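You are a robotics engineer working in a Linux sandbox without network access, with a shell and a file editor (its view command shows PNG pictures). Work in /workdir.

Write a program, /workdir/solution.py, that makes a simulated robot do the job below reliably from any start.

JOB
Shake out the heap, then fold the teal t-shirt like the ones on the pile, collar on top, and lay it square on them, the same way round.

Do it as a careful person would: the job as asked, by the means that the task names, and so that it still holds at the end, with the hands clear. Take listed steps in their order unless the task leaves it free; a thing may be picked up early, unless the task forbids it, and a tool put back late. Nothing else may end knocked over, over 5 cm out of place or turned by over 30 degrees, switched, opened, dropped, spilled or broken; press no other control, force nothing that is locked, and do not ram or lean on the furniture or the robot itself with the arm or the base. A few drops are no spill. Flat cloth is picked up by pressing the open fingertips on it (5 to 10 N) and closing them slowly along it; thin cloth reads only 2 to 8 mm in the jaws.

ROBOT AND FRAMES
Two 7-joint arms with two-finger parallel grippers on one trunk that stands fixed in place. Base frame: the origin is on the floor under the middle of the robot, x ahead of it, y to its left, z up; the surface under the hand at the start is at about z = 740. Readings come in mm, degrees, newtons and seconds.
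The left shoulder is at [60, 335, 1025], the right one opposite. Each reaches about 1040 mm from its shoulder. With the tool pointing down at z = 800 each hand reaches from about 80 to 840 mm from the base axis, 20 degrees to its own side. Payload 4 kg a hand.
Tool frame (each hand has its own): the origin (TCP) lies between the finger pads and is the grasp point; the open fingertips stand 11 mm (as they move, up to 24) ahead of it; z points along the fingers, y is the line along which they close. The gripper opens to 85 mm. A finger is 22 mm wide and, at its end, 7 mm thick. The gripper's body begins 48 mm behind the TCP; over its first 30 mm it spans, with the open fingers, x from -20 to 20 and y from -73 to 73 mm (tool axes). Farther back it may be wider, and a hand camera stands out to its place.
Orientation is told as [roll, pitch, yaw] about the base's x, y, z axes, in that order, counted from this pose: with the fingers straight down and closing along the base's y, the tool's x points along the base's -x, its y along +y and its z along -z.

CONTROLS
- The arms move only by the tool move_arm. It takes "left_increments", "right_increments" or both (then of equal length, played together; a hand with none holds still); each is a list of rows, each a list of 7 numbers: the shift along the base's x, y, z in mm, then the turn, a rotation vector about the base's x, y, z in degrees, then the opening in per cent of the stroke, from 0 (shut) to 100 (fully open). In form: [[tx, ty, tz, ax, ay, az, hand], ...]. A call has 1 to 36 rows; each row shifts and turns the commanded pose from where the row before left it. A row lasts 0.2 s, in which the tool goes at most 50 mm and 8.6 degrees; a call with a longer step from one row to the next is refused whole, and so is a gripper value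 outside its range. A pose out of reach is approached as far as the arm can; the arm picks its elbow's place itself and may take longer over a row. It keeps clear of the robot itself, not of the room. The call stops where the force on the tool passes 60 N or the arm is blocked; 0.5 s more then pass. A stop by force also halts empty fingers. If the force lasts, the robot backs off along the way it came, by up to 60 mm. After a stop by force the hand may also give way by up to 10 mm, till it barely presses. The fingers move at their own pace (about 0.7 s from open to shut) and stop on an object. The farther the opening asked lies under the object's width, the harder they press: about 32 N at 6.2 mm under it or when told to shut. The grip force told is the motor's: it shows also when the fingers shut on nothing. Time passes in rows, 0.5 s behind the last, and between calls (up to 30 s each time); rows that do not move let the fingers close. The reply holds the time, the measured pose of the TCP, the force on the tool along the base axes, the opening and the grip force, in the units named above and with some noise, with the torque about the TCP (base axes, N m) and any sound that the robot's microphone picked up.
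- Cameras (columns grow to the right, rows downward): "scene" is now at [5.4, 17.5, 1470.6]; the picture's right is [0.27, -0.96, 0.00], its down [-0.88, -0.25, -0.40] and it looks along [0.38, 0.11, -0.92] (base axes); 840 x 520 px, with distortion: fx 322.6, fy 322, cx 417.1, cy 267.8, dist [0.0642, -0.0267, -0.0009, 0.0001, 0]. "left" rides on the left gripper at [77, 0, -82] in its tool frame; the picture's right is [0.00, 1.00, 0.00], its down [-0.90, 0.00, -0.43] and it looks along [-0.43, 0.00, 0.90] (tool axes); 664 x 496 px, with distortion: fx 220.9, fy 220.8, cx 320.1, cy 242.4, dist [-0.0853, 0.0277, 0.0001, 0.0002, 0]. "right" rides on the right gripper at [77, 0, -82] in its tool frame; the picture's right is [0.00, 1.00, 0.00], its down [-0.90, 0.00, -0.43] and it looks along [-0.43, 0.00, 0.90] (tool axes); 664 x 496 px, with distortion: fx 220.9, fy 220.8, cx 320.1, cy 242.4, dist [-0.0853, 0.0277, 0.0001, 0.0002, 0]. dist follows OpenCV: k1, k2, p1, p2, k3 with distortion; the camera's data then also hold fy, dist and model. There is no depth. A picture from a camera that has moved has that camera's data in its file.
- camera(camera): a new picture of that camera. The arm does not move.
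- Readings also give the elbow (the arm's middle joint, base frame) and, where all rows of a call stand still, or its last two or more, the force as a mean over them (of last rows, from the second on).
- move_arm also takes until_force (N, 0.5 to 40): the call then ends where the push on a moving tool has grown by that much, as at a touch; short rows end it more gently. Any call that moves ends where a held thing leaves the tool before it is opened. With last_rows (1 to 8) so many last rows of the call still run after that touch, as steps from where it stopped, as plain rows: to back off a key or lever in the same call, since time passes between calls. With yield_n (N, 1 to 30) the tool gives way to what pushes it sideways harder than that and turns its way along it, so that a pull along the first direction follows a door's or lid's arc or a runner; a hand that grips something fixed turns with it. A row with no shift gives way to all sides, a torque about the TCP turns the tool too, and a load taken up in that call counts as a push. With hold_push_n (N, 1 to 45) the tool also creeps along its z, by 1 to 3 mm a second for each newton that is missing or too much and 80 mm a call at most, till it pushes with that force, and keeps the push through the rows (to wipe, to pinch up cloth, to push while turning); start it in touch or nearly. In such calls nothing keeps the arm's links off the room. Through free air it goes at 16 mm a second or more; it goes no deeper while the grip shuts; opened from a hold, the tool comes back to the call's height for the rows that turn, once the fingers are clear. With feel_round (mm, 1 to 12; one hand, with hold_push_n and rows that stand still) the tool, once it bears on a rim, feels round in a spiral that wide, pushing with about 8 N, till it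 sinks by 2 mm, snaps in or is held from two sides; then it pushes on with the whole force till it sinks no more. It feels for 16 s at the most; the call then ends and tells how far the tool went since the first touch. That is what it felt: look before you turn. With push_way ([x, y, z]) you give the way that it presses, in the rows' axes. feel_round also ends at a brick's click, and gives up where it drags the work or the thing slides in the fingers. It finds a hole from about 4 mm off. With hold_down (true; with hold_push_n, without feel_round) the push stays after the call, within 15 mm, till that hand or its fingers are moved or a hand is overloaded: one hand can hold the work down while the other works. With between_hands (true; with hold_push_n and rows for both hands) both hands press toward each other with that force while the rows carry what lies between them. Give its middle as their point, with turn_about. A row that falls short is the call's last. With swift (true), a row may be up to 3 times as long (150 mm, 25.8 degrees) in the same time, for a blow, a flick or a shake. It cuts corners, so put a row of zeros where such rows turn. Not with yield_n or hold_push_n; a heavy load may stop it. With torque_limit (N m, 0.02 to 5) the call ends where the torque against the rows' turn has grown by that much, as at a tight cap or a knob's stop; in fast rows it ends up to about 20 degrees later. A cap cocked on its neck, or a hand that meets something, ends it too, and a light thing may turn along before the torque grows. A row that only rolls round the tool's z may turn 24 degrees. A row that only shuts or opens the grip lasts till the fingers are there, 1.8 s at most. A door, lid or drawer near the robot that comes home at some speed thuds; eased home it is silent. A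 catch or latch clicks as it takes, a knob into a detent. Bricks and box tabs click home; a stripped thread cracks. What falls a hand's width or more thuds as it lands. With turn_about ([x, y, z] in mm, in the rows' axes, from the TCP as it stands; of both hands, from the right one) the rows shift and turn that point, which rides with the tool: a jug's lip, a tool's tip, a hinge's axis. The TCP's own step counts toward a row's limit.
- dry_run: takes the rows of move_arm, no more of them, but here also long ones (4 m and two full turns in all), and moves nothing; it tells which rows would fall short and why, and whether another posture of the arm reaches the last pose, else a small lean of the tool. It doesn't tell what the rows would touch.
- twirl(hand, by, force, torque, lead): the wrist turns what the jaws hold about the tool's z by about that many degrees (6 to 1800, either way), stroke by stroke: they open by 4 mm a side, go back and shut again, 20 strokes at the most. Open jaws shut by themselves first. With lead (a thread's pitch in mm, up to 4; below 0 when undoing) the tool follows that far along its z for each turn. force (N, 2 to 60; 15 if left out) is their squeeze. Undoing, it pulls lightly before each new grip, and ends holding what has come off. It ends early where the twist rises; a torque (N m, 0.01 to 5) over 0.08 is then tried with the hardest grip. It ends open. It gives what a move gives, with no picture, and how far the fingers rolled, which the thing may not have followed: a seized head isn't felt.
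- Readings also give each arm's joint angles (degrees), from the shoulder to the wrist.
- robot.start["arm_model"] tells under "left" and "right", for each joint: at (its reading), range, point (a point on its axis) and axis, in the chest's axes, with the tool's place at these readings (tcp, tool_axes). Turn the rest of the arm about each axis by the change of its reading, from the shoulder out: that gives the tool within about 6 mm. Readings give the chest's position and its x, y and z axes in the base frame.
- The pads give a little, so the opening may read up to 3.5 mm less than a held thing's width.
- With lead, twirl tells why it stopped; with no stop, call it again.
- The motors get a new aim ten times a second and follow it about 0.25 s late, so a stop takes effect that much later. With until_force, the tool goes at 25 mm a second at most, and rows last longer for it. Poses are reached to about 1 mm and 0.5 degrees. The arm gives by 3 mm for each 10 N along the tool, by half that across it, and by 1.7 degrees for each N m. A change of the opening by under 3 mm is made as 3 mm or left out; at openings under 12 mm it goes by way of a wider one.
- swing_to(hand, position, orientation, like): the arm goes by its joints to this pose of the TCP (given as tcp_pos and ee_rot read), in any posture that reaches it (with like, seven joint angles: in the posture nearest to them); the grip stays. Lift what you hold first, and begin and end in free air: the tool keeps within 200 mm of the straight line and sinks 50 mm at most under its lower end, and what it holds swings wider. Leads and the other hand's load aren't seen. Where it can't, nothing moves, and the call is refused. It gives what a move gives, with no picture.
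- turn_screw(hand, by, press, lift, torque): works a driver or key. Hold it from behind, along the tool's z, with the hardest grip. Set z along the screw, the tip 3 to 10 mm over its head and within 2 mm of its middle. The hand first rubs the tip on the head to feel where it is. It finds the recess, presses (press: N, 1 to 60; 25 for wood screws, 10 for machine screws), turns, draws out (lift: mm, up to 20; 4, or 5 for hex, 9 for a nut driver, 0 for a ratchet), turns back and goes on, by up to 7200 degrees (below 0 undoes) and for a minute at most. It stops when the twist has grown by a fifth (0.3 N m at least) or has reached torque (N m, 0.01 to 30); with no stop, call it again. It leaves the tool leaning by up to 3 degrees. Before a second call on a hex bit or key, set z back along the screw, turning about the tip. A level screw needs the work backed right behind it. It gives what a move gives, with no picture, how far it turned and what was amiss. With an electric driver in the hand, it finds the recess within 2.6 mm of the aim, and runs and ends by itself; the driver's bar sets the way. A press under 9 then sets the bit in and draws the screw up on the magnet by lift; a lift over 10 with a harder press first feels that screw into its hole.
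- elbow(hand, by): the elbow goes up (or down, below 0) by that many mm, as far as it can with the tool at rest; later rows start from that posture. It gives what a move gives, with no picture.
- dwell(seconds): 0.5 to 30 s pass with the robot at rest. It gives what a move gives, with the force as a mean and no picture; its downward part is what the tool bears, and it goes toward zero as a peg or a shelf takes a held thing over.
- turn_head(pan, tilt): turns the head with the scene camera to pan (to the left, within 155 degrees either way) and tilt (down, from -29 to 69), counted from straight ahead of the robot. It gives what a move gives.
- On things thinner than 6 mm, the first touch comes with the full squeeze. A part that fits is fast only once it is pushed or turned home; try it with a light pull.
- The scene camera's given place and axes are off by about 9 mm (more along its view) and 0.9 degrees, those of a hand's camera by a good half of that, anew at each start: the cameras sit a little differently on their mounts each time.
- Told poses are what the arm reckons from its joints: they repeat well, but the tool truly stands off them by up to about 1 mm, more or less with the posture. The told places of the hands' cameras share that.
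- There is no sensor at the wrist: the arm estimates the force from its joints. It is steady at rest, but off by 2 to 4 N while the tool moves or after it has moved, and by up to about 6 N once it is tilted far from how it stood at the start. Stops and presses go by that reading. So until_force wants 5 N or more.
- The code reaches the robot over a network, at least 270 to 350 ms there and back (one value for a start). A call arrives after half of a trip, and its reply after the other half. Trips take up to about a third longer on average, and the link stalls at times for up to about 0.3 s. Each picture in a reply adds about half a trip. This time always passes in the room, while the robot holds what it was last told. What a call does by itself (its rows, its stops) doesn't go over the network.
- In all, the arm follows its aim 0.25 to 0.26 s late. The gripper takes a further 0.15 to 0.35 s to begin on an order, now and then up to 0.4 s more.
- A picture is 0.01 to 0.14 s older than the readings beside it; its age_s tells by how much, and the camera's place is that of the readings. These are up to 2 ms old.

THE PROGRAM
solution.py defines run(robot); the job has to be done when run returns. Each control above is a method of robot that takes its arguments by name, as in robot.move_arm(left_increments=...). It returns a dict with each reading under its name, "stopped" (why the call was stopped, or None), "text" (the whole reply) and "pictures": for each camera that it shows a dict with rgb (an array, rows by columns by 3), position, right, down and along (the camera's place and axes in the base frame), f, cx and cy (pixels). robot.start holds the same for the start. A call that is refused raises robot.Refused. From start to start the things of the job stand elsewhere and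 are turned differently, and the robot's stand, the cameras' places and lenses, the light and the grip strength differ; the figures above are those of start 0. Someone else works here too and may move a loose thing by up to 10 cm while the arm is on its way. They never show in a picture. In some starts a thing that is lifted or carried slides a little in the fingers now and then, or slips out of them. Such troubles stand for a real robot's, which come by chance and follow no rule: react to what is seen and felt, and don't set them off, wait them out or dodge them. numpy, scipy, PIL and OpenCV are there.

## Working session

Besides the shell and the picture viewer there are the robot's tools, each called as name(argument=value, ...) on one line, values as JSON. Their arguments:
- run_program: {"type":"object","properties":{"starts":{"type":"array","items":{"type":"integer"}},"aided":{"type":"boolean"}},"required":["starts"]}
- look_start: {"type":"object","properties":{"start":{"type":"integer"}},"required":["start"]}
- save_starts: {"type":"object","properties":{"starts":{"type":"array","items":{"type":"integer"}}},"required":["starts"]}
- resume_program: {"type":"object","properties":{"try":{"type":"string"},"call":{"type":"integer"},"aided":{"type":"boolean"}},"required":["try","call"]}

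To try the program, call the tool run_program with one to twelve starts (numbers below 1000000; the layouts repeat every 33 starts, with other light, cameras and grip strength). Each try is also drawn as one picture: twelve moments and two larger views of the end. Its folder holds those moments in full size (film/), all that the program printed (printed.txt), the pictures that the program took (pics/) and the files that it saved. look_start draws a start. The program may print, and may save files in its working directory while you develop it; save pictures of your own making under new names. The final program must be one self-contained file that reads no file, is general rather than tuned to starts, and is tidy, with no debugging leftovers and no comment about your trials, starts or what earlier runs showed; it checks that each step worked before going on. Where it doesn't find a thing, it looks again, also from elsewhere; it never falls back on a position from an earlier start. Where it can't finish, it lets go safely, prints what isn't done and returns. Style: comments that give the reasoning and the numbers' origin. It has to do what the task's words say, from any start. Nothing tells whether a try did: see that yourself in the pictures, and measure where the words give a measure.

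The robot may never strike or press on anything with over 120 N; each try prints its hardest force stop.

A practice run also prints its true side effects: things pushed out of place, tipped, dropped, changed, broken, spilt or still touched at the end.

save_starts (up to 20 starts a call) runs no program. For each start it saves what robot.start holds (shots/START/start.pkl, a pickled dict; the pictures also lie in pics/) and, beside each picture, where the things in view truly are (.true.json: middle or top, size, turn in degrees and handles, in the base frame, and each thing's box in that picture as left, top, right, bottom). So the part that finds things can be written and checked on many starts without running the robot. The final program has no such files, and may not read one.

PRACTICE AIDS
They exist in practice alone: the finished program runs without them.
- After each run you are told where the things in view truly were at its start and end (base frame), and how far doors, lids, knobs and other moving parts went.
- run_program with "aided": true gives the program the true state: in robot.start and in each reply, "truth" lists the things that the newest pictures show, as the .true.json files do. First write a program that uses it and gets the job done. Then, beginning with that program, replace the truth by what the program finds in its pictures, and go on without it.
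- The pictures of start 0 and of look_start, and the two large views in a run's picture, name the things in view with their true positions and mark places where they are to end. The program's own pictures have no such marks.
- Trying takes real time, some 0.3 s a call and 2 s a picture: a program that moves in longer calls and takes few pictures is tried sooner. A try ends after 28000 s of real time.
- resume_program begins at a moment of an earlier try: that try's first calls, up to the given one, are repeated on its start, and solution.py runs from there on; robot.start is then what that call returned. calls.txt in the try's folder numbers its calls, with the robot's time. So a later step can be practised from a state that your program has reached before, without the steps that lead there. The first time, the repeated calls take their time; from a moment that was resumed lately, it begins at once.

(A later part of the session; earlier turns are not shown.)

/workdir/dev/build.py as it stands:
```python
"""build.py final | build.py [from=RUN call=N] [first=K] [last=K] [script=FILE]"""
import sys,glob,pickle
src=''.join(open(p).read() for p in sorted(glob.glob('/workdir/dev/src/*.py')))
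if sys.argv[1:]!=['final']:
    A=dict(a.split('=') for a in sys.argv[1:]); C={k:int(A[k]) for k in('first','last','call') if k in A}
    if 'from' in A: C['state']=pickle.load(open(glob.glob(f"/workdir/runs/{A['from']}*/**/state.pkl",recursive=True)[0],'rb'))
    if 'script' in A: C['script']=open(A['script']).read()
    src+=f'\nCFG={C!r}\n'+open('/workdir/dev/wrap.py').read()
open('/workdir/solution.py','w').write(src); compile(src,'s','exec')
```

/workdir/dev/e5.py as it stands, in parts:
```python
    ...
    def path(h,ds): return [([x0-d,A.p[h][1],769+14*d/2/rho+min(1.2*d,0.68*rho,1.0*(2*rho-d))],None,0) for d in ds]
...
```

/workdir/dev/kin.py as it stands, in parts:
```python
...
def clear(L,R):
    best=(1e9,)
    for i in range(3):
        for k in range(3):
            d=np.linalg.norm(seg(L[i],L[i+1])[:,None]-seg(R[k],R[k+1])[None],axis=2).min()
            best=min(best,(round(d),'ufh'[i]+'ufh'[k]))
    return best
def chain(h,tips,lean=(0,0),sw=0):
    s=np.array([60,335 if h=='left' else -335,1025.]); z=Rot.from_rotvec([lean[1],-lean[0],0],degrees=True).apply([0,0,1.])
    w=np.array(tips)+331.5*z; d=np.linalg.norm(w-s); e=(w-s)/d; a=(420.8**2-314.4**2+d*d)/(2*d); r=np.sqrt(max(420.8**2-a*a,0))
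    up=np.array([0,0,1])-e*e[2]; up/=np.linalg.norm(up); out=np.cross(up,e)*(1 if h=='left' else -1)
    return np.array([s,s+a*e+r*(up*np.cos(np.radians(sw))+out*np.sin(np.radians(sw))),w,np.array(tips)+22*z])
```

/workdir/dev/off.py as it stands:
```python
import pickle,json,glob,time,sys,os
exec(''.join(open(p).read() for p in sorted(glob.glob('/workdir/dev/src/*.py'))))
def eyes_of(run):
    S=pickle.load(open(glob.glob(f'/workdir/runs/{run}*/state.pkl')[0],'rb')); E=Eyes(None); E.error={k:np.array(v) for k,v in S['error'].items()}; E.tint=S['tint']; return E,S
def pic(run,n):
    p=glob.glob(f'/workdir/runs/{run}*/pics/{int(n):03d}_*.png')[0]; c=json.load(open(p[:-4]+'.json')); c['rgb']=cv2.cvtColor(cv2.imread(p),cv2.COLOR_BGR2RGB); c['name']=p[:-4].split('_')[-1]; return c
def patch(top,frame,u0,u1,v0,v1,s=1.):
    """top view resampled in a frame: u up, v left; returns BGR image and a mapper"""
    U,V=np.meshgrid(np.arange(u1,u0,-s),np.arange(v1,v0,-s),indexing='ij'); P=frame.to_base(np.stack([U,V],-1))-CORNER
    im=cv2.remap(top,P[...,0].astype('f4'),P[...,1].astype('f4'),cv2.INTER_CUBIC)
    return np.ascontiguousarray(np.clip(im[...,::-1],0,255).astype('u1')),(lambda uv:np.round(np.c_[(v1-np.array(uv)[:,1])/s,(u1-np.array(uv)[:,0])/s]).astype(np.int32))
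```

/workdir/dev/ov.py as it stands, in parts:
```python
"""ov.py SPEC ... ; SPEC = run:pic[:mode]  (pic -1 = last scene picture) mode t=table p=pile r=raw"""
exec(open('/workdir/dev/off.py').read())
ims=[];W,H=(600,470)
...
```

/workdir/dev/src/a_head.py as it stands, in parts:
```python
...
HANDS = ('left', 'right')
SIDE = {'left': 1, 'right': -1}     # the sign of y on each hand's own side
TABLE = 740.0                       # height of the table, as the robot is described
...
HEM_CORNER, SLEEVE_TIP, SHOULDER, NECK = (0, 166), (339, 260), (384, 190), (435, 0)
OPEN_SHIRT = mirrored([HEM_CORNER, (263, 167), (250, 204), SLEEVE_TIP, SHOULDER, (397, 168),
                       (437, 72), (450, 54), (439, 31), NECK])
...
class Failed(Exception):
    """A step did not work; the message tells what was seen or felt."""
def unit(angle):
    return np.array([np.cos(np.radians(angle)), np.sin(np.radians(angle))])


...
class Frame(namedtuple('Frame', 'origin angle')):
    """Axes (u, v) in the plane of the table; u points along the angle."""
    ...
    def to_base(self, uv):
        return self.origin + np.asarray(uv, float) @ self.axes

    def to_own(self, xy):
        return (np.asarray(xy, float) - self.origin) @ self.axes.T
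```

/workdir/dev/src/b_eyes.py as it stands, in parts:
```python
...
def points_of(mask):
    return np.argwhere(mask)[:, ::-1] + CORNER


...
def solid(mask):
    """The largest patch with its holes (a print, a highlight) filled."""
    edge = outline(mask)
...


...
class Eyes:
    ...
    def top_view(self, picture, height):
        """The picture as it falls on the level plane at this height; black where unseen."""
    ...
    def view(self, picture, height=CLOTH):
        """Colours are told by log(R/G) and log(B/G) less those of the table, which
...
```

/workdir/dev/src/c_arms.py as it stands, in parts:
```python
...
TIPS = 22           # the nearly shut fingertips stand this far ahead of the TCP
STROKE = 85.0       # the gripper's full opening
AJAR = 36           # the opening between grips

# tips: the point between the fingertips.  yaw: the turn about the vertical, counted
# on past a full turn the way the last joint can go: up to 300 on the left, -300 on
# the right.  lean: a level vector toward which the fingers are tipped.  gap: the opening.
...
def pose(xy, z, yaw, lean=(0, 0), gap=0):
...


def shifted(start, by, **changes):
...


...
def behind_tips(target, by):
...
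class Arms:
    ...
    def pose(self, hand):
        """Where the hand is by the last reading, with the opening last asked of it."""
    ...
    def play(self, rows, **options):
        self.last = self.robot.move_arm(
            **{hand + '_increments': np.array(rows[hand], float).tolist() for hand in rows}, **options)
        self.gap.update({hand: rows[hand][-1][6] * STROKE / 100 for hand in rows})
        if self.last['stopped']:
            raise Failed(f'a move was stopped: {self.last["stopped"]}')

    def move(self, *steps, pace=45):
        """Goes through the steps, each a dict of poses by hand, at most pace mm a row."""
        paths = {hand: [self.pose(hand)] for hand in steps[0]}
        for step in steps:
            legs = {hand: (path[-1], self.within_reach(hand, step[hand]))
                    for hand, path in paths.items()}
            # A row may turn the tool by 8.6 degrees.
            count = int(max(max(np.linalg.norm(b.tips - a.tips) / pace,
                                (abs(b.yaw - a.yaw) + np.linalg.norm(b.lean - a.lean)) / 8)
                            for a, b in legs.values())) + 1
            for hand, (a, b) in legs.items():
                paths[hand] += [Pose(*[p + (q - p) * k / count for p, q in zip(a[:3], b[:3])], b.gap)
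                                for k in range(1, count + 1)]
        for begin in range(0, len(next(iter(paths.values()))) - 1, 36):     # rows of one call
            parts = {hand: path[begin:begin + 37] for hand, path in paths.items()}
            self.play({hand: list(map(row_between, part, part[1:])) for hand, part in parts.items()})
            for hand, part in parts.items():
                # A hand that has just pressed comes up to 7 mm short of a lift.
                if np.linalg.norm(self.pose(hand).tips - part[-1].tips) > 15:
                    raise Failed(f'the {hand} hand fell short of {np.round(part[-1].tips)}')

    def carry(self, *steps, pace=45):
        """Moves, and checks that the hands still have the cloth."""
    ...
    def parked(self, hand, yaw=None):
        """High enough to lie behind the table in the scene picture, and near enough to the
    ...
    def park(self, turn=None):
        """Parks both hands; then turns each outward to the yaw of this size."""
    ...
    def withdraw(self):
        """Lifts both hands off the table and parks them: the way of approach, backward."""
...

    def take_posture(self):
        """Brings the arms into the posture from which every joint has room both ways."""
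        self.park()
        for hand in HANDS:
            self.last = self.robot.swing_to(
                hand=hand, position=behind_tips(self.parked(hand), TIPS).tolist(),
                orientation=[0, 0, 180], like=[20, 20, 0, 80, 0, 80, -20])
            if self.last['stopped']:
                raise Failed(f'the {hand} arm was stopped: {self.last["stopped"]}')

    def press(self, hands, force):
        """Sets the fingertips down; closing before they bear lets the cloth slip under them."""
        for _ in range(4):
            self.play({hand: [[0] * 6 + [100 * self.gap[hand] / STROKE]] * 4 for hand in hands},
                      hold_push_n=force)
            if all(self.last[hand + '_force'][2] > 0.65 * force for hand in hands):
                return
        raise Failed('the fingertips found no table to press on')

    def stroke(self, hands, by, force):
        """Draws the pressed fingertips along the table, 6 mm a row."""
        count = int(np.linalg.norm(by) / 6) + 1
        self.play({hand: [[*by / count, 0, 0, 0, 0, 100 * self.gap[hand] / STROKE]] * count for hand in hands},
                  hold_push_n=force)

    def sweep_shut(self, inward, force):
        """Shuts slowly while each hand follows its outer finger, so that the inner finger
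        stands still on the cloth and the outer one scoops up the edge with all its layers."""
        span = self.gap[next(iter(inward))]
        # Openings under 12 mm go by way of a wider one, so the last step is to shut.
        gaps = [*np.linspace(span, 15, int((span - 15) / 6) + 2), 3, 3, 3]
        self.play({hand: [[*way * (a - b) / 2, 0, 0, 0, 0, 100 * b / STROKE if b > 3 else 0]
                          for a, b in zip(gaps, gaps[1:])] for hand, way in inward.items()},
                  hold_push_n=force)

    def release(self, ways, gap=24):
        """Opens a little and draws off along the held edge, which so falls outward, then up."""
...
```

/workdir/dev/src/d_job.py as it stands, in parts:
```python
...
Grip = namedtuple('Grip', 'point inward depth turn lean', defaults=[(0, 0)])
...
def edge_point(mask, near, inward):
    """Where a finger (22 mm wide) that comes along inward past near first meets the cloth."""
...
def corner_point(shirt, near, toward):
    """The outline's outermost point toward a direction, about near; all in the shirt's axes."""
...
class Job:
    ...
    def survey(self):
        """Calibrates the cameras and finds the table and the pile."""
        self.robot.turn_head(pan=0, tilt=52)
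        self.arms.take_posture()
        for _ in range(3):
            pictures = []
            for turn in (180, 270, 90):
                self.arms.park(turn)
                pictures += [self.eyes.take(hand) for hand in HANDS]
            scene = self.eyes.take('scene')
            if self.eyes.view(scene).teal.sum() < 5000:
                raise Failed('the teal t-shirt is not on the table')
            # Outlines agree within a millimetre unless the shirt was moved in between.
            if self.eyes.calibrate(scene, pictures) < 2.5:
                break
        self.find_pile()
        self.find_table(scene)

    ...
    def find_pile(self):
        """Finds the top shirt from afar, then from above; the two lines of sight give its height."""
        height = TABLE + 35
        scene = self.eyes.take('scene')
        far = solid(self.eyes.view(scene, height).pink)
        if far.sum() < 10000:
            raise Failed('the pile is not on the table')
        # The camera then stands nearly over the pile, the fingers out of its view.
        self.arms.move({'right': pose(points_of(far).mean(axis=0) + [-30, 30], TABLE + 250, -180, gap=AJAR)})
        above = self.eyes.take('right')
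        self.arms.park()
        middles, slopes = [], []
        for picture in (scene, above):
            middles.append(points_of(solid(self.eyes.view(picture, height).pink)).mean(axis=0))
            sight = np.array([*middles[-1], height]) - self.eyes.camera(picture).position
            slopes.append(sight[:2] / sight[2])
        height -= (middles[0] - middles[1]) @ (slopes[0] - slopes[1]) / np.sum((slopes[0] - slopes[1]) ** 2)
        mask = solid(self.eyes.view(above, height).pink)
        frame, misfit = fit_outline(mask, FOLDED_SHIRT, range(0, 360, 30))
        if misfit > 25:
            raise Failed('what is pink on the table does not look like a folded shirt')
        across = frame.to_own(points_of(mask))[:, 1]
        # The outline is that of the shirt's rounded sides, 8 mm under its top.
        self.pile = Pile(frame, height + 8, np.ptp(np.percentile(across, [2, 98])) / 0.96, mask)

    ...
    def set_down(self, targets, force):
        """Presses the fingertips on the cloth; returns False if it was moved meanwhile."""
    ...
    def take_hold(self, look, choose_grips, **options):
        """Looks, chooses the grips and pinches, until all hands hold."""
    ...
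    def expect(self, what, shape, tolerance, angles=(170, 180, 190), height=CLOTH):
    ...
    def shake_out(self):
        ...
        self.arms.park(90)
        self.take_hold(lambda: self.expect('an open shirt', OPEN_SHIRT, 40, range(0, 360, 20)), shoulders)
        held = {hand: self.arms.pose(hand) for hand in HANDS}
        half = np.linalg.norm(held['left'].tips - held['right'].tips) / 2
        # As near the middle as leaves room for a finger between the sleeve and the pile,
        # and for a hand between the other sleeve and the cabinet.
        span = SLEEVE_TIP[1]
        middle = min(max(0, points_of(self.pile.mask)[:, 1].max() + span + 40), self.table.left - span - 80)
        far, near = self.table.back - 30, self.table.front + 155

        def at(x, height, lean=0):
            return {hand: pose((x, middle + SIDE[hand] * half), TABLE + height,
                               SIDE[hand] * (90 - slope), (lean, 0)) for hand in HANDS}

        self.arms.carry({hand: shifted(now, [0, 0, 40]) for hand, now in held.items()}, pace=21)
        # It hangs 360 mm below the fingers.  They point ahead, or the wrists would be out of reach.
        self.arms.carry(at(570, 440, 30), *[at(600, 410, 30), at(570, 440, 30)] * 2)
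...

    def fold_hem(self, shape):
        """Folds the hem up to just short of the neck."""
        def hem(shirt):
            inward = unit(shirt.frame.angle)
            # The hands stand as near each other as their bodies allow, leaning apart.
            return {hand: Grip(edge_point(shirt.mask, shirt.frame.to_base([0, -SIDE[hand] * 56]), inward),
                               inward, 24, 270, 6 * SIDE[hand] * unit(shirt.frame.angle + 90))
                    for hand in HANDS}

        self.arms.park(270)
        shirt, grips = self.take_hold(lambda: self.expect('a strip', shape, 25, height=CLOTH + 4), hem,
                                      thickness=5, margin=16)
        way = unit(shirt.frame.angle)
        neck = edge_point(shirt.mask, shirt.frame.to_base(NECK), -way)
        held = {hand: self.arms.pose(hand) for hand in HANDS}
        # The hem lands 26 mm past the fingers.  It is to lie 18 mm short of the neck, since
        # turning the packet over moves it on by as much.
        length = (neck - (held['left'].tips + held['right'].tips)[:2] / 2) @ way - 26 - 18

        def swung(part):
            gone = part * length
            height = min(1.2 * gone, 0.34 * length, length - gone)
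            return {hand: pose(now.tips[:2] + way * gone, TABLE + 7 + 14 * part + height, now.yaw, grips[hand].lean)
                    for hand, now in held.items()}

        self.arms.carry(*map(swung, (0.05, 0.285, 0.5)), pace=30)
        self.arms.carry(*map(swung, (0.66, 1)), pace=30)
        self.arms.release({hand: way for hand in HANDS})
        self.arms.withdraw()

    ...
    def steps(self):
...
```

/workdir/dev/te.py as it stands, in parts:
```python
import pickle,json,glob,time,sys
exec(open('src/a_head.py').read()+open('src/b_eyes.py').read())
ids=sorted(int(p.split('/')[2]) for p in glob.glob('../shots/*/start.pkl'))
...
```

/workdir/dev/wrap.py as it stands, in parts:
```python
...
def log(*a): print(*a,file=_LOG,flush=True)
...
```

```bash
cd /workdir/dev; grep -v '^    [lr]' /workdir/runs/026*/log.txt | grep -v 'elbow\|withdraw' | cut -c1-200; ls /workdir/runs/026*/pics | grep png | tr '\n' ' '
```

```text
pile [378, -338] a-2.3 top775 w180 table [205, 827, 457, -589] 
#59 111s 98r move_arm move<park<<module>   
#60 115s 100r move_arm move<park<<module>   
#63 0s 103r camera take<look<find_shirt scene  [[702, 226, 742], [710, -100, 742], [386, -186, 752], [364, 301, 751]] neck [300, 54, 742] c [480, 58, 743] top 767.0 open 0.98
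   shirt [718, 65] -178.3 misfit 17 area 149908 up False
slack 13.0
#64 120s 105r move_arm move<approach<set_down   
#65 122s 106r move_arm move<approach<set_down   
#66 0s 107r camera take<look<undisturbed scene  [[702, 226, 742], [710, -100, 742], [386, -186, 752], [364, 301, 751]] neck [300, 54, 742] c [480, 58, 743] top 767.0 open 0.98
#67 124s 109r move_arm move<set_down<<module>   
#68 126s 115r move_arm press<set_down<<module>   
#69 128s 121r move_arm press<set_down<<module>   
#70 0s 124r camera take<look<undisturbed scene  [[702, 226, 742], [710, -100, 742], [386, -186, 752], [365, 301, 751]] neck [300, 54, 742] c [481, 58, 743] top 765.0 open 0.98
#71 130s 130r move_arm <module><run<<module>   
#72 132s 136r move_arm stroke<<module><run   
#73 0s 139r camera take<<module><run left  [[691, 222, 742], [710, -99, 742], [387, -182, 753], [357, 295, 751]] neck [287, 48, 742] c [475, 58, 743] top 762.0 open 0.98
#74 0s 142r camera take<<module><run scene  [[691, 222, 742], [710, -99, 742], [387, -182, 753], [357, 295, 751]] neck [287, 48, 742] c [475, 58, 743] top 762.0 open 0.98
#75 135s 154r move_arm stroke<<module><run   
#76 0s 156r camera take<<module><run left  [[666, 222, 742], [706, -97, 742], [388, -173, 754], [336, 290, 747]] neck [272, 51, 742] c [466, 59, 743] top 760.0 open 0.95
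Not done: a move was stopped: stopped in row 2 (right hand): the held thing left the tool; the commanded pose is now the measured one
Traceback (most recent call last):
  File "solution.py", line 869, in run
    if 'script' in CFG: exec(CFG['script'],dict(globals(),j=j))
                        ~~~~^^^^^^^^^^^^^^^^^^^^^^^^^^^^^^^^^^^
  File "<string>", line 13, in <module>
    self.move({hand: at_least(hand, 60) for hand in HANDS})
    ~~~~~~~~~^^^^^^^^^^^^^^^^^^^^^^^^^^^^^^^^^^^^^^^^^^^^^^
  File "solution.py", line 368, in move
    self.play({hand: list(map(row_between, part, part[1:])) for hand, part in parts.items()})
    ~~~~~~~~~^^^^^^^^^^^^^^^^^^^^^^^^^^^^^^^^^^^^^^^^^^^^^^^^^^^^^^^^^^^^^^^^^^^^^^^^^^^^^^^^
  File "solution.py", line 351, in play
<run_path>.Failed: a move was stopped: stopped in row 2 (right hand): the held thing left the tool; the commanded pose is now the measured one

#78 0s 165r camera take<run<<module> scene  [[633, 235, 742], [687, -85, 746], [381, -175, 754], [317, 293, 744]] neck [257, 52, 742] c [447, 61, 743] top 761.0 open 0.94
075_scene.png 081_scene.png 084_scene.png 088_scene.png 091_left.png 092_scene.png 094_left.png 096_scene.png 
```

```bash
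cd /workdir/dev; grep -A2 '#6[89]\|#7[125]' /workdir/runs/026*/log.txt | grep -v camera | cut -c1-160; python3 ov.py 026:91:r 026:92 026:94:r 026:96
```

```text
#68 126s 115r move_arm press<set_down<<module>   
    l p[329, 139, 765] r[0, 0, -180] f[-1, -1, 3] gap40.2 gf0 j[32, 34, -4, 128, 8, 18, -43] el[263, 210, 1373] 
    r p[657, 49, 763] r[0, 12, 180] f[1, -2, 5] gap60.5 gf1 j[42, 64, 18, 56, -11, 52, -30] el[343, -80, 1210]
#69 128s 121r move_arm press<set_down<<module>   
    l p[329, 139, 765] r[0, 0, -180] f[-1, -1, 6] gap40.2 gf0 j[32, 34, -4, 128, 8, 18, -43] el[263, 210, 1373] 
    r p[658, 49, 763] r[0, 12, 180] f[0, -1, 6] gap60.5 gf2 j[42, 64, 18, 56, -11, 52, -29] el[344, -80, 1209]
--
#71 130s 130r move_arm <module><run<<module>   
    r p[659, 49, 762] r[0, 12, 180] f[-1, -2, 11] gap61.2 gf3 j[42, 64, 18, 55, -11, 52, -30] el[344, -80, 1208]
#72 132s 136r move_arm stroke<<module><run   
    l p[309, 137, 764] r[0, 0, -180] f[4, -1, 6] gap40.6 gf1 j[35, 33, -3, 131, 7, 15, -45] el[252, 202, 1377]
--
#75 135s 154r move_arm stroke<<module><run   
    l p[269, 136, 765] r[0, 0, -180] f[5, -2, 4] gap40.2 gf0 j[41, 32, -2, 137, 6, 11, -49] el[230, 187, 1382]
```

View /workdir/dev/s.jpg

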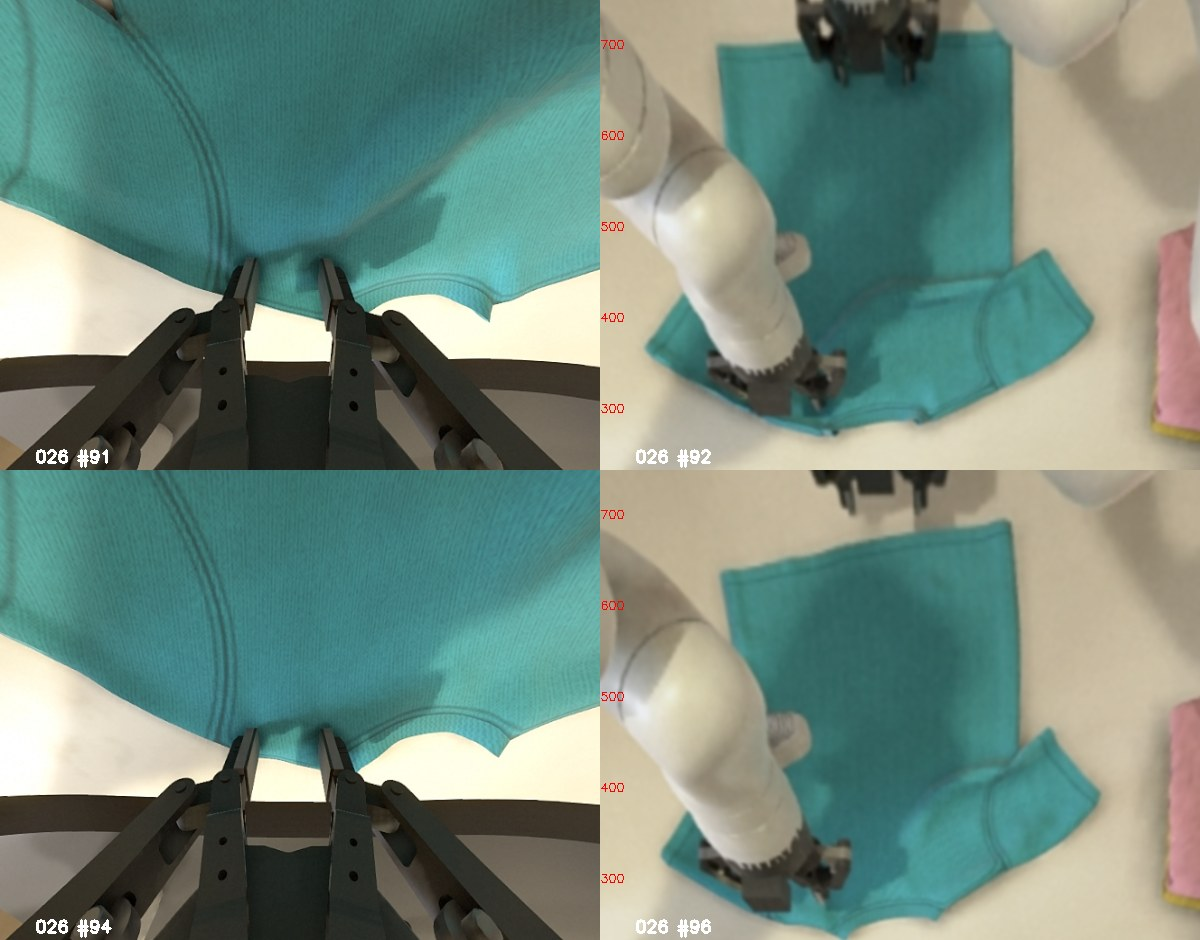

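```bash
cd /workdir/dev; cat > t1.py <<'E'
exec(open('kin.py').read())
def test(far,mid,hemx,sw,ln,lf,hk=0.75,swn=0):
    s=1 if far=='left' else -1; near='right' if s>0 else 'left'; worst=(1e9,)
    for a in range(0,181,15):
        c,si=np.cos(np.radians(a)),np.sin(np.radians(a)); k=min(1,a/75)
        F=[hemx-18,mid+s*(97+48*c),747+hk*48*si]; N=[hemx-339,mid+s*(100+132*c),747+hk*132*si]
        cf=chain(far,F,(15,s*lf*k),sw); cn=chain(near,N,(0,s*ln*k),swn)
        worst=min(worst,clear(cf,cn)+(a,))
    return worst
for sw,ln,lf,hk in [(0,0,0,.75),(50,0,0,.75),(0,25,0,.75),(0,35,0,.75),(0,35,0,.55),(30,25,0,.75),(50,25,0,.75),(50,25,15,.75),(70,25,15,.75),(30,35,15,.6)]:
    print(sw,ln,lf,hk,[test(f,m,hx,sw,ln,lf,hk) for f in('left','right') for m,hx in((0,700),(70,700),(70,670))])
E
python3 t1.py
```

```text
0 0 0 0.75 [(101, 'ff', 60), (102, 'ff', 75), (100, 'uf', 45), (101, 'ff', 60), (99, 'ff', 60), (113, 'ff', 60)]
50 0 0 0.75 [(153, 'uf', 15), (130, 'uf', 15), (127, 'uf', 15), (153, 'uf', 15), (165, 'ff', 15), (181, 'ff', 30)]
0 25 0 0.75 [(130, 'uf', 0), (126, 'uf', 15), (121, 'uf', 15), (130, 'uf', 0), (131, 'ff', 15), (139, 'uf', 0)]
0 35 0 0.75 [(130, 'uf', 0), (129, 'uf', 0), (122, 'uf', 0), (130, 'uf', 0), (134, 'ff', 15), (139, 'uf', 0)]
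0 35 0 0.55 [(130, 'uf', 0), (129, 'uf', 0), (122, 'uf', 0), (130, 'uf', 0), (136, 'uf', 0), (139, 'uf', 0)]
30 25 0 0.75 [(151, 'uf', 0), (138, 'uf', 0), (132, 'uf', 0), (151, 'uf', 0), (161, 'ff', 0), (171, 'uf', 0)]
50 25 0 0.75 [(157, 'uf', 0), (135, 'uf', 0), (131, 'uf', 0), (157, 'uf', 0), (171, 'ff', 0), (183, 'uf', 0)]
50 25 15 0.75 [(157, 'uf', 0), (135, 'uf', 0), (131, 'uf', 0), (157, 'uf', 0), (171, 'ff', 0), (183, 'uf', 0)]
70 25 15 0.75 [(165, 'uf', 0), (139, 'uf', 0), (135, 'uf', 0), (165, 'uf', 0), (180, 'ff', 0), (194, 'uf', 0)]
30 35 15 0.6 [(151, 'uf', 0), (138, 'uf', 0), (132, 'uf', 0), (151, 'uf', 0), (161, 'ff', 0), (171, 'uf', 0)]
```

```bash
cd /workdir/dev; cat > t2.py <<'E'
exec(open('kin.py').read())
from scipy.optimize import least_squares
def fkT(h,q):
    m=M[h]; P=np.array(m['point']+[m['tcp']],float); A=np.array(m['axis'],float); T=np.array(m['tool_axes'])
    for k in range(7):
        R=Rot.from_rotvec(A[k]/np.linalg.norm(A[k])*(q[k]-m['at'][k]),degrees=True)
        P[k+1:]=P[k]+R.apply(P[k+1:]-P[k]); A[k+1:]=R.apply(A[k+1:]) if k<6 else A[k+1:]; T=R.apply(T)
    return (P+CH)[[1,3,5,7]],T
for h,s in(('left',1),('right',-1)):
  for tips,lean in(([500,s*190,1040],(0,0)),([680,s*200,930],(15,0))):
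    for sw in(0,40,60):
        c=chain(h,tips,lean,sw); R=Rot.from_rotvec([lean[1],-lean[0],0],degrees=True)
        def res(q):
            P,T=fkT(h,q); return np.r_[(P-c)[1:].ravel(),100*(T[0]-R.apply([1,0,0]))]
        r=least_squares(res,[20,20,0,80,0,80,-20]); print(h,tips,sw,np.round(r.x),round(r.cost),np.round(c[1]))
print(np.array(M['left']['range']))
E
python3 t2.py
```

```text
left [500, 190, 1040] 0 [ 18.  21.   1.  77.  -1.  82. -17.] 0 [ 205.  287. 1417.]
left [500, 190, 1040] 40 [-19.  35. -66.  76.  31.  89. -44.] 1 [ 279.  414. 1376.]
left [500, 190, 1040] 60 [-22.  45. -86.  76.  45.  97. -56.] 1 [ 328.  450. 1328.]
left [680, 200, 930] 0 [ 14.  37.   1.  73.   3.  55. -15.] 0 [ 308.  272. 1359.]
left [680, 200, 930] 40 [-12.  48. -53.  72.  48.  67. -43.] 0 [ 360.  400. 1313.]
left [680, 200, 930] 60 [-17.  57. -74.  72.  65.  78. -51.] 1 [ 392.  441. 1261.]
right [500, -190, 1040] 0 [ 18.  21.   1.  77.  -1.  82. -17.] 0 [ 205. -287. 1417.]
right [500, -190, 1040] 40 [-19.  35. -66.  76.  31.  89. -44.] 1 [ 279. -414. 1376.]
right [500, -190, 1040] 60 [-22.  45. -86.  76.  45.  97. -56.] 1 [ 328. -450. 1328.]
right [680, -200, 930] 0 [ 14.  37.   1.  73.   3.  55. -15.] 0 [ 308. -272. 1359.]
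right [680, -200, 930] 40 [-12.  48. -53.  72.  48.  67. -43.] 0 [ 360. -400. 1313.]
right [680, -200, 930] 60 [-17.  57. -74.  72.  65.  78. -51.] 1 [ 392. -441. 1261.]
[[-175.  175.]
 [-126.  126.]
 [-175.  175.]
 [   2.  145.]
 [-175.  175.]
 [-117.  117.]
 [-175.  175.]]
```

```bash
cd /workdir/dev; python3 - <<'E'
import re
p='src/c_arms.py'; s=open(p).read()
s=s.replace('''AJAR = 36           # the opening between grips
''','''AJAR = 36           # the opening between grips
# Joint angles of a parked arm, by the arm's model: with the elbow on top, and swung out by 40.
ELBOW_UP, ELBOW_OUT = [18, 21, 0, 77, 0, 82, -17], [-19, 35, -66, 76, 31, 89, -44]
''')
a=s.index('    def take_posture(self):'); b=s.index('    def press(self')
s=s[:a]+'''    def take_posture(self, hand, like):
        """Brings a parked arm into the posture nearest to these joint angles."""
        self.last = self.robot.swing_to(
            hand=hand, position=behind_tips(self.parked(hand), TIPS).tolist(),
            orientation=[0, 0, 180], like=like)
        if self.last['stopped']:
            raise Failed(f'the {hand} arm was stopped: {self.last["stopped"]}')

'''+s[b:]
open(p,'w').write(s)

p='src/d_job.py'; s=open(p).read()
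s=s.replace('''        self.arms.take_posture()
''','''        self.arms.park()
        for hand in HANDS:
            self.arms.take_posture(hand, ELBOW_UP)
''')
a=s.index("        far, near = self.table.back - 30"); b=s.index("    def fold_hem(")
s=s[:a]+'''
        def at(from_wall, height, lean=0):
            # 4 mm wider on each side takes the sag out of the cloth between the hands.
            return {hand: pose((self.table.back - from_wall, middle + SIDE[hand] * (half + 4)),
                               TABLE + height, SIDE[hand] * (90 - slope), (lean, 0)) for hand in HANDS}

        self.arms.carry({hand: shifted(now, [0, 0, 40]) for hand, now in held.items()}, pace=21)
        # It hangs 365 mm below the fingers.  They point ahead, or the wrists would be out of reach.
        self.arms.carry(at(255, 440, 30), *[at(225, 410, 30), at(255, 440, 30)] * 2)
        # The hem touches down before the wall.  From there the hands stay so far from it that
        # the cloth is just taut and draws the hem along by some 6 cm, which smooths it.
        self.arms.carry(at(62, 395, 42), at(62, 372, 42), at(112, 340, 36), at(175, 300, 28),
                        at(274, 240, 15), pace=30)
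        self.arms.carry(at(337, 180, 8), at(404, 110), at(455, 40), at(477, 10), pace=28)
        self.arms.release({hand: np.array([-0.3, 0]) for hand in HANDS})
        self.arms.withdraw()

    def smooth(self):
        """The part above the grips falls back while the shirt hangs and lands with a pleat behind
        it.  One hand holds the hem down while the other draws its shoulder out, then the reverse."""
        beside, length = 85, 433    # a line just beside the collar, and the shirt's length along it
        undone = set(HANDS)
        for _ in range(6):
            self.arms.park(180)
            shirt = self.expect('the shirt face down', OPEN_SHIRT, 45)
            way = unit(shirt.frame.angle)
            edges, slack = {}, {}
            for hand in HANDS:
                hem, top = shirt.frame.to_base([(u, -SIDE[hand] * beside) for u in (0, length)])
                edges[hand] = edge_point(shirt.mask, top, -way)
                slack[hand] = length - (edges[hand] - edge_point(shirt.mask, hem, way)) @ way
            print('slack', slack)
            wanted = [hand for hand in HANDS if hand in undone or slack[hand] > 7]
            if not wanted:
                return
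            near = max(wanted, key=slack.get)
            far = OTHER[near]
            targets = {near: pose(edges[near] - 36 * way, TABLE + 8, SIDE[near] * 180, gap=40),
                       far: pose(shirt.frame.to_base([60, -SIDE[near] * 20]), TABLE + 8,
                                 SIDE[far] * 180, (15, 0), gap=60)}
            if self.set_down(targets, 6):
                # The knit gives by 15 mm under a pull of 2 to 3 N, which opens the last ridge.
                self.arms.stroke({near: (max(slack[near], 0) + 15) * way, far: 0 * way}, 6)
                self.arms.lift_off([near, far])
                undone.discard(near)
            self.arms.withdraw()
        raise Failed('the shirt does not lie smooth')

    def fold_side(self, far, shape):
        """Folds one side in: the hand of that side takes the hem's corner, the other the sleeve."""
        near = OTHER[far]
        side = -SIDE[far]       # with the collar near, v runs to the robot's right

        def look():
            # The near arm crosses under the far one, whose elbow makes room for it.
            self.arms.park(180)
            self.arms.take_posture(far, ELBOW_OUT)
            return self.expect('the shirt face down', shape, 30)

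        def ends(shirt):
            inward = unit(shirt.frame.angle - side * 90)
            hem = corner_point(shirt, np.multiply(HEM_CORNER, [1, side]), [-1, side])
            tip = corner_point(shirt, np.multiply(SLEEVE_TIP, [1, side]), [0, side])
            # The whole width of the finger is to be on the cloth; the sleeve's tip is pointed.
            return {far: Grip(edge_point(shirt.mask, shirt.frame.to_base(hem + [18, 0]), inward),
                              inward, 22, 180, (15, 0)),
                    near: Grip(shirt.frame.to_base(tip), inward, 30, 180)}

        shirt, grips = self.take_hold(look, ends)
        # The bend takes up cloth, and more so where the sleeve's seam runs through it.
        crease = {far: self.pile.width / 2 + 4, near: self.pile.width / 2 + 13}
        held = {hand: self.arms.pose(hand) for hand in grips}

        def swung(angle):
            """On an ellipse, so that the flap stays slack and does not lift the rest.  The fingers
            tip toward the crease, as the flap hangs from them."""
            step = {}
            for hand, now in held.items():
                radius = side * shirt.frame.to_own(now.tips[:2])[1] - crease[hand]
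                (cosine, sine), inward = unit(angle), grips[hand].inward
                step[hand] = pose(now.tips[:2] + inward * radius * (1 - cosine),
                                  TABLE + 7 + 11 * angle / 180 + 0.75 * radius * sine, now.yaw,
                                  grips[hand].lean - inward * min(angle / 3, 25 if hand == near else 15))
            return step

        self.arms.carry(*map(swung, range(15, 91, 15)))
        self.arms.carry(*map(swung, range(105, 181, 15)))
        self.arms.release({hand: grip.inward for hand, grip in grips.items()})
        self.arms.withdraw()

'''+s[b:]
open(p,'w').write(s)

p='src/a_head.py'; s=open(p).read()
s=s.replace("SIDE = {","OTHER = {'left': 'right', 'right': 'left'}\nSIDE = {")
open(p,'w').write(s)

p='src/c_arms.py'; s=open(p).read()
a=s.index('    def stroke(self'); b=s.index('    def sweep_shut(')
s=s[:a]+'''    def stroke(self, shifts, force):
        """Draws the pressed fingertips along the table, 6 mm a row; the cloth goes with them."""
        count = int(max(map(np.linalg.norm, shifts.values())) / 6) + 1
        self.play({hand: [[*by / count, 0, 0, 0, 0, 100 * self.gap[hand] / STROKE]] * count
                   for hand, by in shifts.items()}, hold_push_n=force)

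    def lift_off(self, hands):
        """Takes pressed fingertips off the cloth, one hand after the other."""
        for hand in hands:
            self.move({hand: shifted(self.pose(hand), [0, 0, 20])}, pace=11)

'''+s[b:]
s=s.replace('''        if self.last['stopped']:
            raise Failed(f'a move was stopped: {self.last["stopped"]}')
''','''        # Cloth that slides out from under open fingers also stops a move, and does no harm.
        harmless = 'left the tool' in str(self.last['stopped']) and all(self.gap[hand] for hand in rows)
        if self.last['stopped'] and not harmless:
            raise Failed(f'a move was stopped: {self.last["stopped"]}')
''')
s=s.replace('''            for hand, part in parts.items():
                # A hand that has just''','''            if self.last['stopped']:
                return self.move(steps[-1], pace=pace)
            for hand, part in parts.items():
                # A hand that has just''')
open(p,'w').write(s)
E
python3 build.py last=4
```

```text
(no output)
```

run_program(starts=[30,1,25,21], aided=true)

```text
start 30: the program ran to its end; ended at 274 s after 168 calls; force stops 0; side effects: none; picture: runs/027_start30/film.png
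truly, at the start (base frame, mm): teal t-shirt middle [491.0, 48.0, 742.0], its own corners (two of the hem, then the upper outer ends) [[281.0, 241.0, 742.0], [242.0, -90.0, 742.0], [575.0, -216.0, 743.0], [634.0, 285.0, 743.0]], the middle of its top edge [693.0, 24.0, 742.0], 100% lying open; folded pink t-shirt middle [377.0, -336.0, 771.0], turned -93.0 degrees; folded yellow t-shirt middle [375.0, -348.0, 750.0], turned -96.0 degrees
truly, at the end (base frame, mm): teal t-shirt middle [450.0, 51.0, 743.0], its own corners (two of the hem, then the upper outer ends) [[668.0, 214.0, 749.0], [664.0, -109.0, 751.0], [333.0, -183.0, 742.0], [337.0, 285.0, 742.0]], the middle of its top edge [259.0, 50.0, 742.0], 95% lying open; folded pink t-shirt middle [377.0, -336.0, 771.0], turned -93.0 degrees; folded yellow t-shirt middle [375.0, -348.0, 750.0], turned -96.0 degrees
pile [377, -338] a-2.2 top774 w181 table [201, 827, 457, -590] true [377, -336, 771] -3.0
== shake_out done at call 53, 107s, 202r
slack {'left': np.float64(9.0), 'right': np.float64(8.999999999999886)}
slack {'left': np.float64(2.0), 'right': np.float64(8.99999999999983)}
slack {'left': np.float64(8.000000000000057), 'right': np.float64(4.999999999999943)}
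slack {'left': np.float64(6.000000000000057), 'right': np.float64(9.000000000000057)}
slack {'left': np.float64(10.0), 'right': np.float64(6.0)}
slack {'left': np.float64(16.000000000000057), 'right': np.float64(16.999999999999943)}
Not done: the shirt does not lie smooth
right elbow min y -335.0

start 1: the program ran to its end; ended at 292 s after 175 calls; force stops 0; side effects: none; picture: runs/027_start1/film.png
truly, at the start (base frame, mm): teal t-shirt middle [460.0, 59.0, 742.0], its own corners (two of the hem, then the upper outer ends) [[235.0, 234.0, 742.0], [223.0, -99.0, 742.0], [566.0, -198.0, 743.0], [584.0, 307.0, 743.0]], the middle of its top edge [663.0, 51.0, 742.0], 100% lying open; folded pink t-shirt middle [477.0, -346.0, 771.0], turned -111.0 degrees; folded yellow t-shirt middle [472.0, -350.0, 750.0], turned -113.0 degrees
truly, at the end (base frame, mm): teal t-shirt middle [426.0, 70.0, 743.0], its own corners (two of the hem, then the upper outer ends) [[640.0, 233.0, 742.0], [640.0, -87.0, 753.0], [315.0, -163.0, 741.0], [314.0, 302.0, 742.0]], the middle of its top edge [235.0, 68.0, 742.0], 94% lying open; folded pink t-shirt middle [477.0, -346.0, 771.0], turned -111.0 degrees; folded yellow t-shirt middle [472.0, -350.0, 750.0], turned -113.0 degrees
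pile [477, -347] a-20.1 top775 w180 table [202, 829, 507, -539] true [477, -346, 771] -21.0
== shake_out done at call 54, 108s, 128r
slack {'left': np.float64(28.0), 'right': np.float64(21.000000000000114)}
slack {'left': np.float64(11.999999999999943), 'right': np.float64(14.999999999999886)}
slack {'left': np.float64(18.00000000000017), 'right': np.float64(8.0)}
slack {'left': np.float64(5.000000000000057), 'right': np.float64(22.999999999999943)}
slack {'left': np.float64(23.999999999999943), 'right': np.float64(9.999999999999943)}
slack {'left': np.float64(12.999999999999943), 'right': np.float64(18.0)}
Not done: the shirt does not lie smooth
right elbow min y -336.8

start 25: the program ran to its end; ended at 287 s after 174 calls; force stops 0; side effects: none; picture: runs/027_start25/film.png
truly, at the start (base frame, mm): teal t-shirt middle [527.0, -58.0, 742.0], its own corners (two of the hem, then the upper outer ends) [[360.0, 173.0, 742.0], [255.0, -143.0, 742.0], [555.0, -333.0, 742.0], [715.0, 145.0, 743.0]], the middle of its top edge [719.0, -122.0, 742.0], 100% lying open; folded pink t-shirt middle [504.0, -513.0, 771.0], turned -80.0 degrees; folded yellow t-shirt middle [507.0, -515.0, 750.0], turned -82.0 degrees
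truly, at the end (base frame, mm): teal t-shirt middle [444.0, 0.0, 743.0], its own corners (two of the hem, then the upper outer ends) [[652.0, 173.0, 750.0], [667.0, -151.0, 749.0], [335.0, -239.0, 745.0], [318.0, 231.0, 742.0]], the middle of its top edge [253.0, -8.0, 742.0], 96% lying open; folded pink t-shirt middle [504.0, -513.0, 771.0], turned -80.0 degrees; potato middle [400.0, 620.0, 1076.0], turned 8.0 degrees
pile [507, -513] a11.3 top780 w178 table [204, 823, 353, -687] true [504, -513, 771] 10.0
== shake_out done at call 54, 109s, 180r
slack {'left': np.float64(10.999999999999943), 'right': np.float64(9.999999999999886)}
slack {'left': np.float64(10.0), 'right': np.float64(11.0)}
slack {'left': np.float64(12.999999999999886), 'right': np.float64(6.000000000000057)}
slack {'left': np.float64(8.999999999999943), 'right': np.float64(12.0)}
slack {'left': np.float64(14.0), 'right': np.float64(12.0)}
slack {'left': np.float64(16.999999999999943), 'right': np.float64(22.000000000000114)}
Not done: the shirt does not lie smooth
right elbow min y -373.1

start 21: the program ran to its end; ended at 241 s after 142 calls; force stops 0; side effects: none; picture: runs/027_start21/film.png
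truly, at the start (base frame, mm): teal t-shirt middle [447.0, 44.0, 742.0], its own corners (two of the hem, then the upper outer ends) [[211.0, 204.0, 742.0], [220.0, -129.0, 742.0], [569.0, -205.0, 743.0], [555.0, 299.0, 743.0]], the middle of its top edge [650.0, 50.0, 742.0], 100% lying open; folded pink t-shirt middle [507.0, -414.0, 771.0], turned -96.0 degrees; folded yellow t-shirt middle [505.0, -428.0, 750.0], turned -98.0 degrees
truly, at the end (base frame, mm): teal t-shirt middle [464.0, 7.0, 747.0], its own corners (two of the hem, then the upper outer ends) [[682.0, 43.0, 757.0], [690.0, -22.0, 756.0], [354.0, 47.0, 758.0], [354.0, -24.0, 754.0]], the middle of its top edge [268.0, 0.0, 742.0], 54% lying open; folded pink t-shirt middle [507.0, -414.0, 771.0], turned -96.0 degrees; folded yellow t-shirt middle [505.0, -428.0, 750.0], turned -98.0 degrees
pile [507, -416] a-5.1 top777 w180 table [199, 828, 458, -592] true [507, -414, 771] -6.0
== shake_out done at call 53, 101s, 172r
slack {'left': np.float64(6.000000000000057), 'right': np.float64(3.9999999999998863)}
slack {'left': np.float64(3.999999999999943), 'right': np.float64(8.0)}
slack {'left': np.float64(2.999999999999943), 'right': np.float64(2.0)}
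== smooth done at call 98, 164s, 264r
== fold_side done at call 120, 203s, 323r
== fold_side done at call 142, 241s, 385r
right elbow min y -404.0
```

```bash
cd /workdir/dev; cat > seq.py <<'E'
"""seq.py RUN [from] [count] : top views of the pictures that find_shirt took"""
exec(open('/workdir/dev/off.py').read())
import re
ims=[];W,H=(450,400);s=1.3
for a in sys.argv[1:]:
    run,*sel=a.split(':'); d=glob.glob(f'/workdir/runs/{run}*')[0]; E,S=eyes_of(run)
    cams=[l for l in open(d+'/log.txt') if re.match(r'#\d+ .* camera .* scene',l)]
    fs=sorted(glob.glob(d+'/pics/*_scene.png'))
    # scene pictures also come with turn_head and the start: align from the end
    fs=fs[-len(cams):]
    L=[(l.split()[0],f) for l,f in zip(cams,fs) if 'find_shirt' in l]
    if sel: L=[L[int(k)] for k in sel[0].split(',')] if ',' in sel[0] or len(sel)==1 else L[int(sel[0]):int(sel[1])]
    for n,f in L:
        c=pic(run,os.path.basename(f)[:3]); k=solid(E.view(c).teal); y=points_of(k)[:,1].mean()
        top=E.top_view(c,744); im,mp=patch(top,Frame(np.array([480,round(y)]),0),-H*s/2,H*s/2,-W*s/2,W*s/2,s)
        g=np.median(top[k][:,1]); im=np.clip((im[:H,:W].astype('f4')*(130/g)-130)*1.6+130,0,255).astype('u1')
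        for x in range(300,800,100): cv2.putText(im,str(x),(0,int(mp([[x-480,0]])[0,1])+4),0,.4,(0,0,255))
        cv2.putText(im,f'{run} {n}',(35,H-8),0,.5,(0,0,0),2); ims.append(cv2.resize(im,(W,H)))
n=3 if len(ims) in(3,5,6,9) else min(4,len(ims))
while len(ims)%n: ims.append(ims[0]*0)
cv2.imwrite('/workdir/dev/s.jpg',np.vstack([np.hstack(ims[i:i+n]) for i in range(0,len(ims),n)]),[1,88])
E
python3 seq.py 027_start1:1:5 027_start30:1,2,3,6 027_start21:1,3,6,-1; grep -c . /workdir/runs/027_start1/log.txt; grep 'left the' /workdir/runs/027*/log.txt | cut -c1-150
```

```text
470Traceback (most recent call last):
  File "/workdir/dev/seq.py", line 12, in <module>
    if sel: L=[L[int(k)] for k in sel[0].split(',')] if ',' in sel[0] or len(sel)==1 else L[int(sel[0]):int(sel[1])]
               ~^^^^^^^^
IndexError: list index out of range
```

View /workdir/dev/s.jpg

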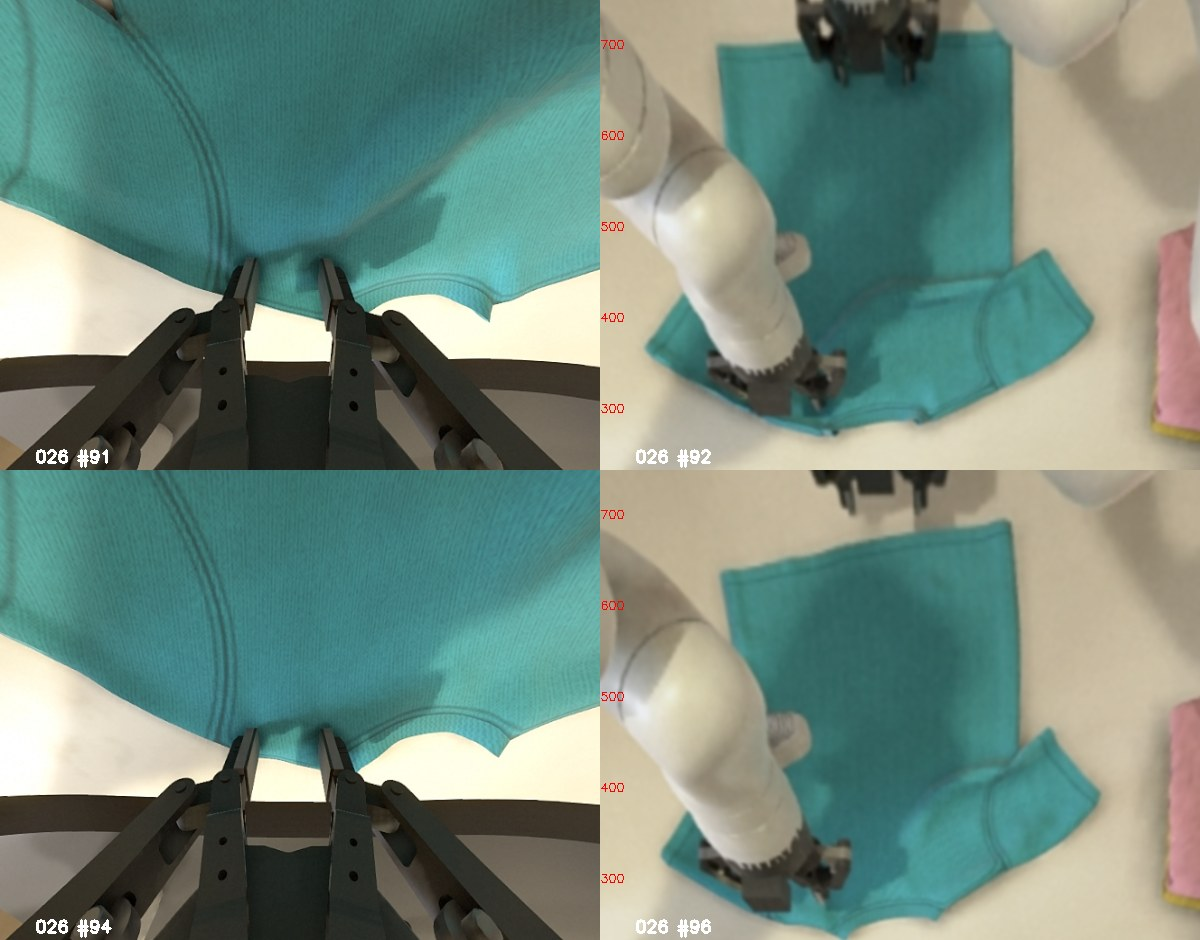

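```bash
cd /workdir/dev; grep -c find_shirt /workdir/runs/027*/log.txt; python3 seq.py 027_start1:1:5 027_start30:1,2,3,-1 027_start21:1,3,4,5
```

```text
/workdir/runs/027_start1/log.txt:7
/workdir/runs/027_start21/log.txt:6
/workdir/runs/027_start25/log.txt:7
/workdir/runs/027_start30/log.txt:7
```

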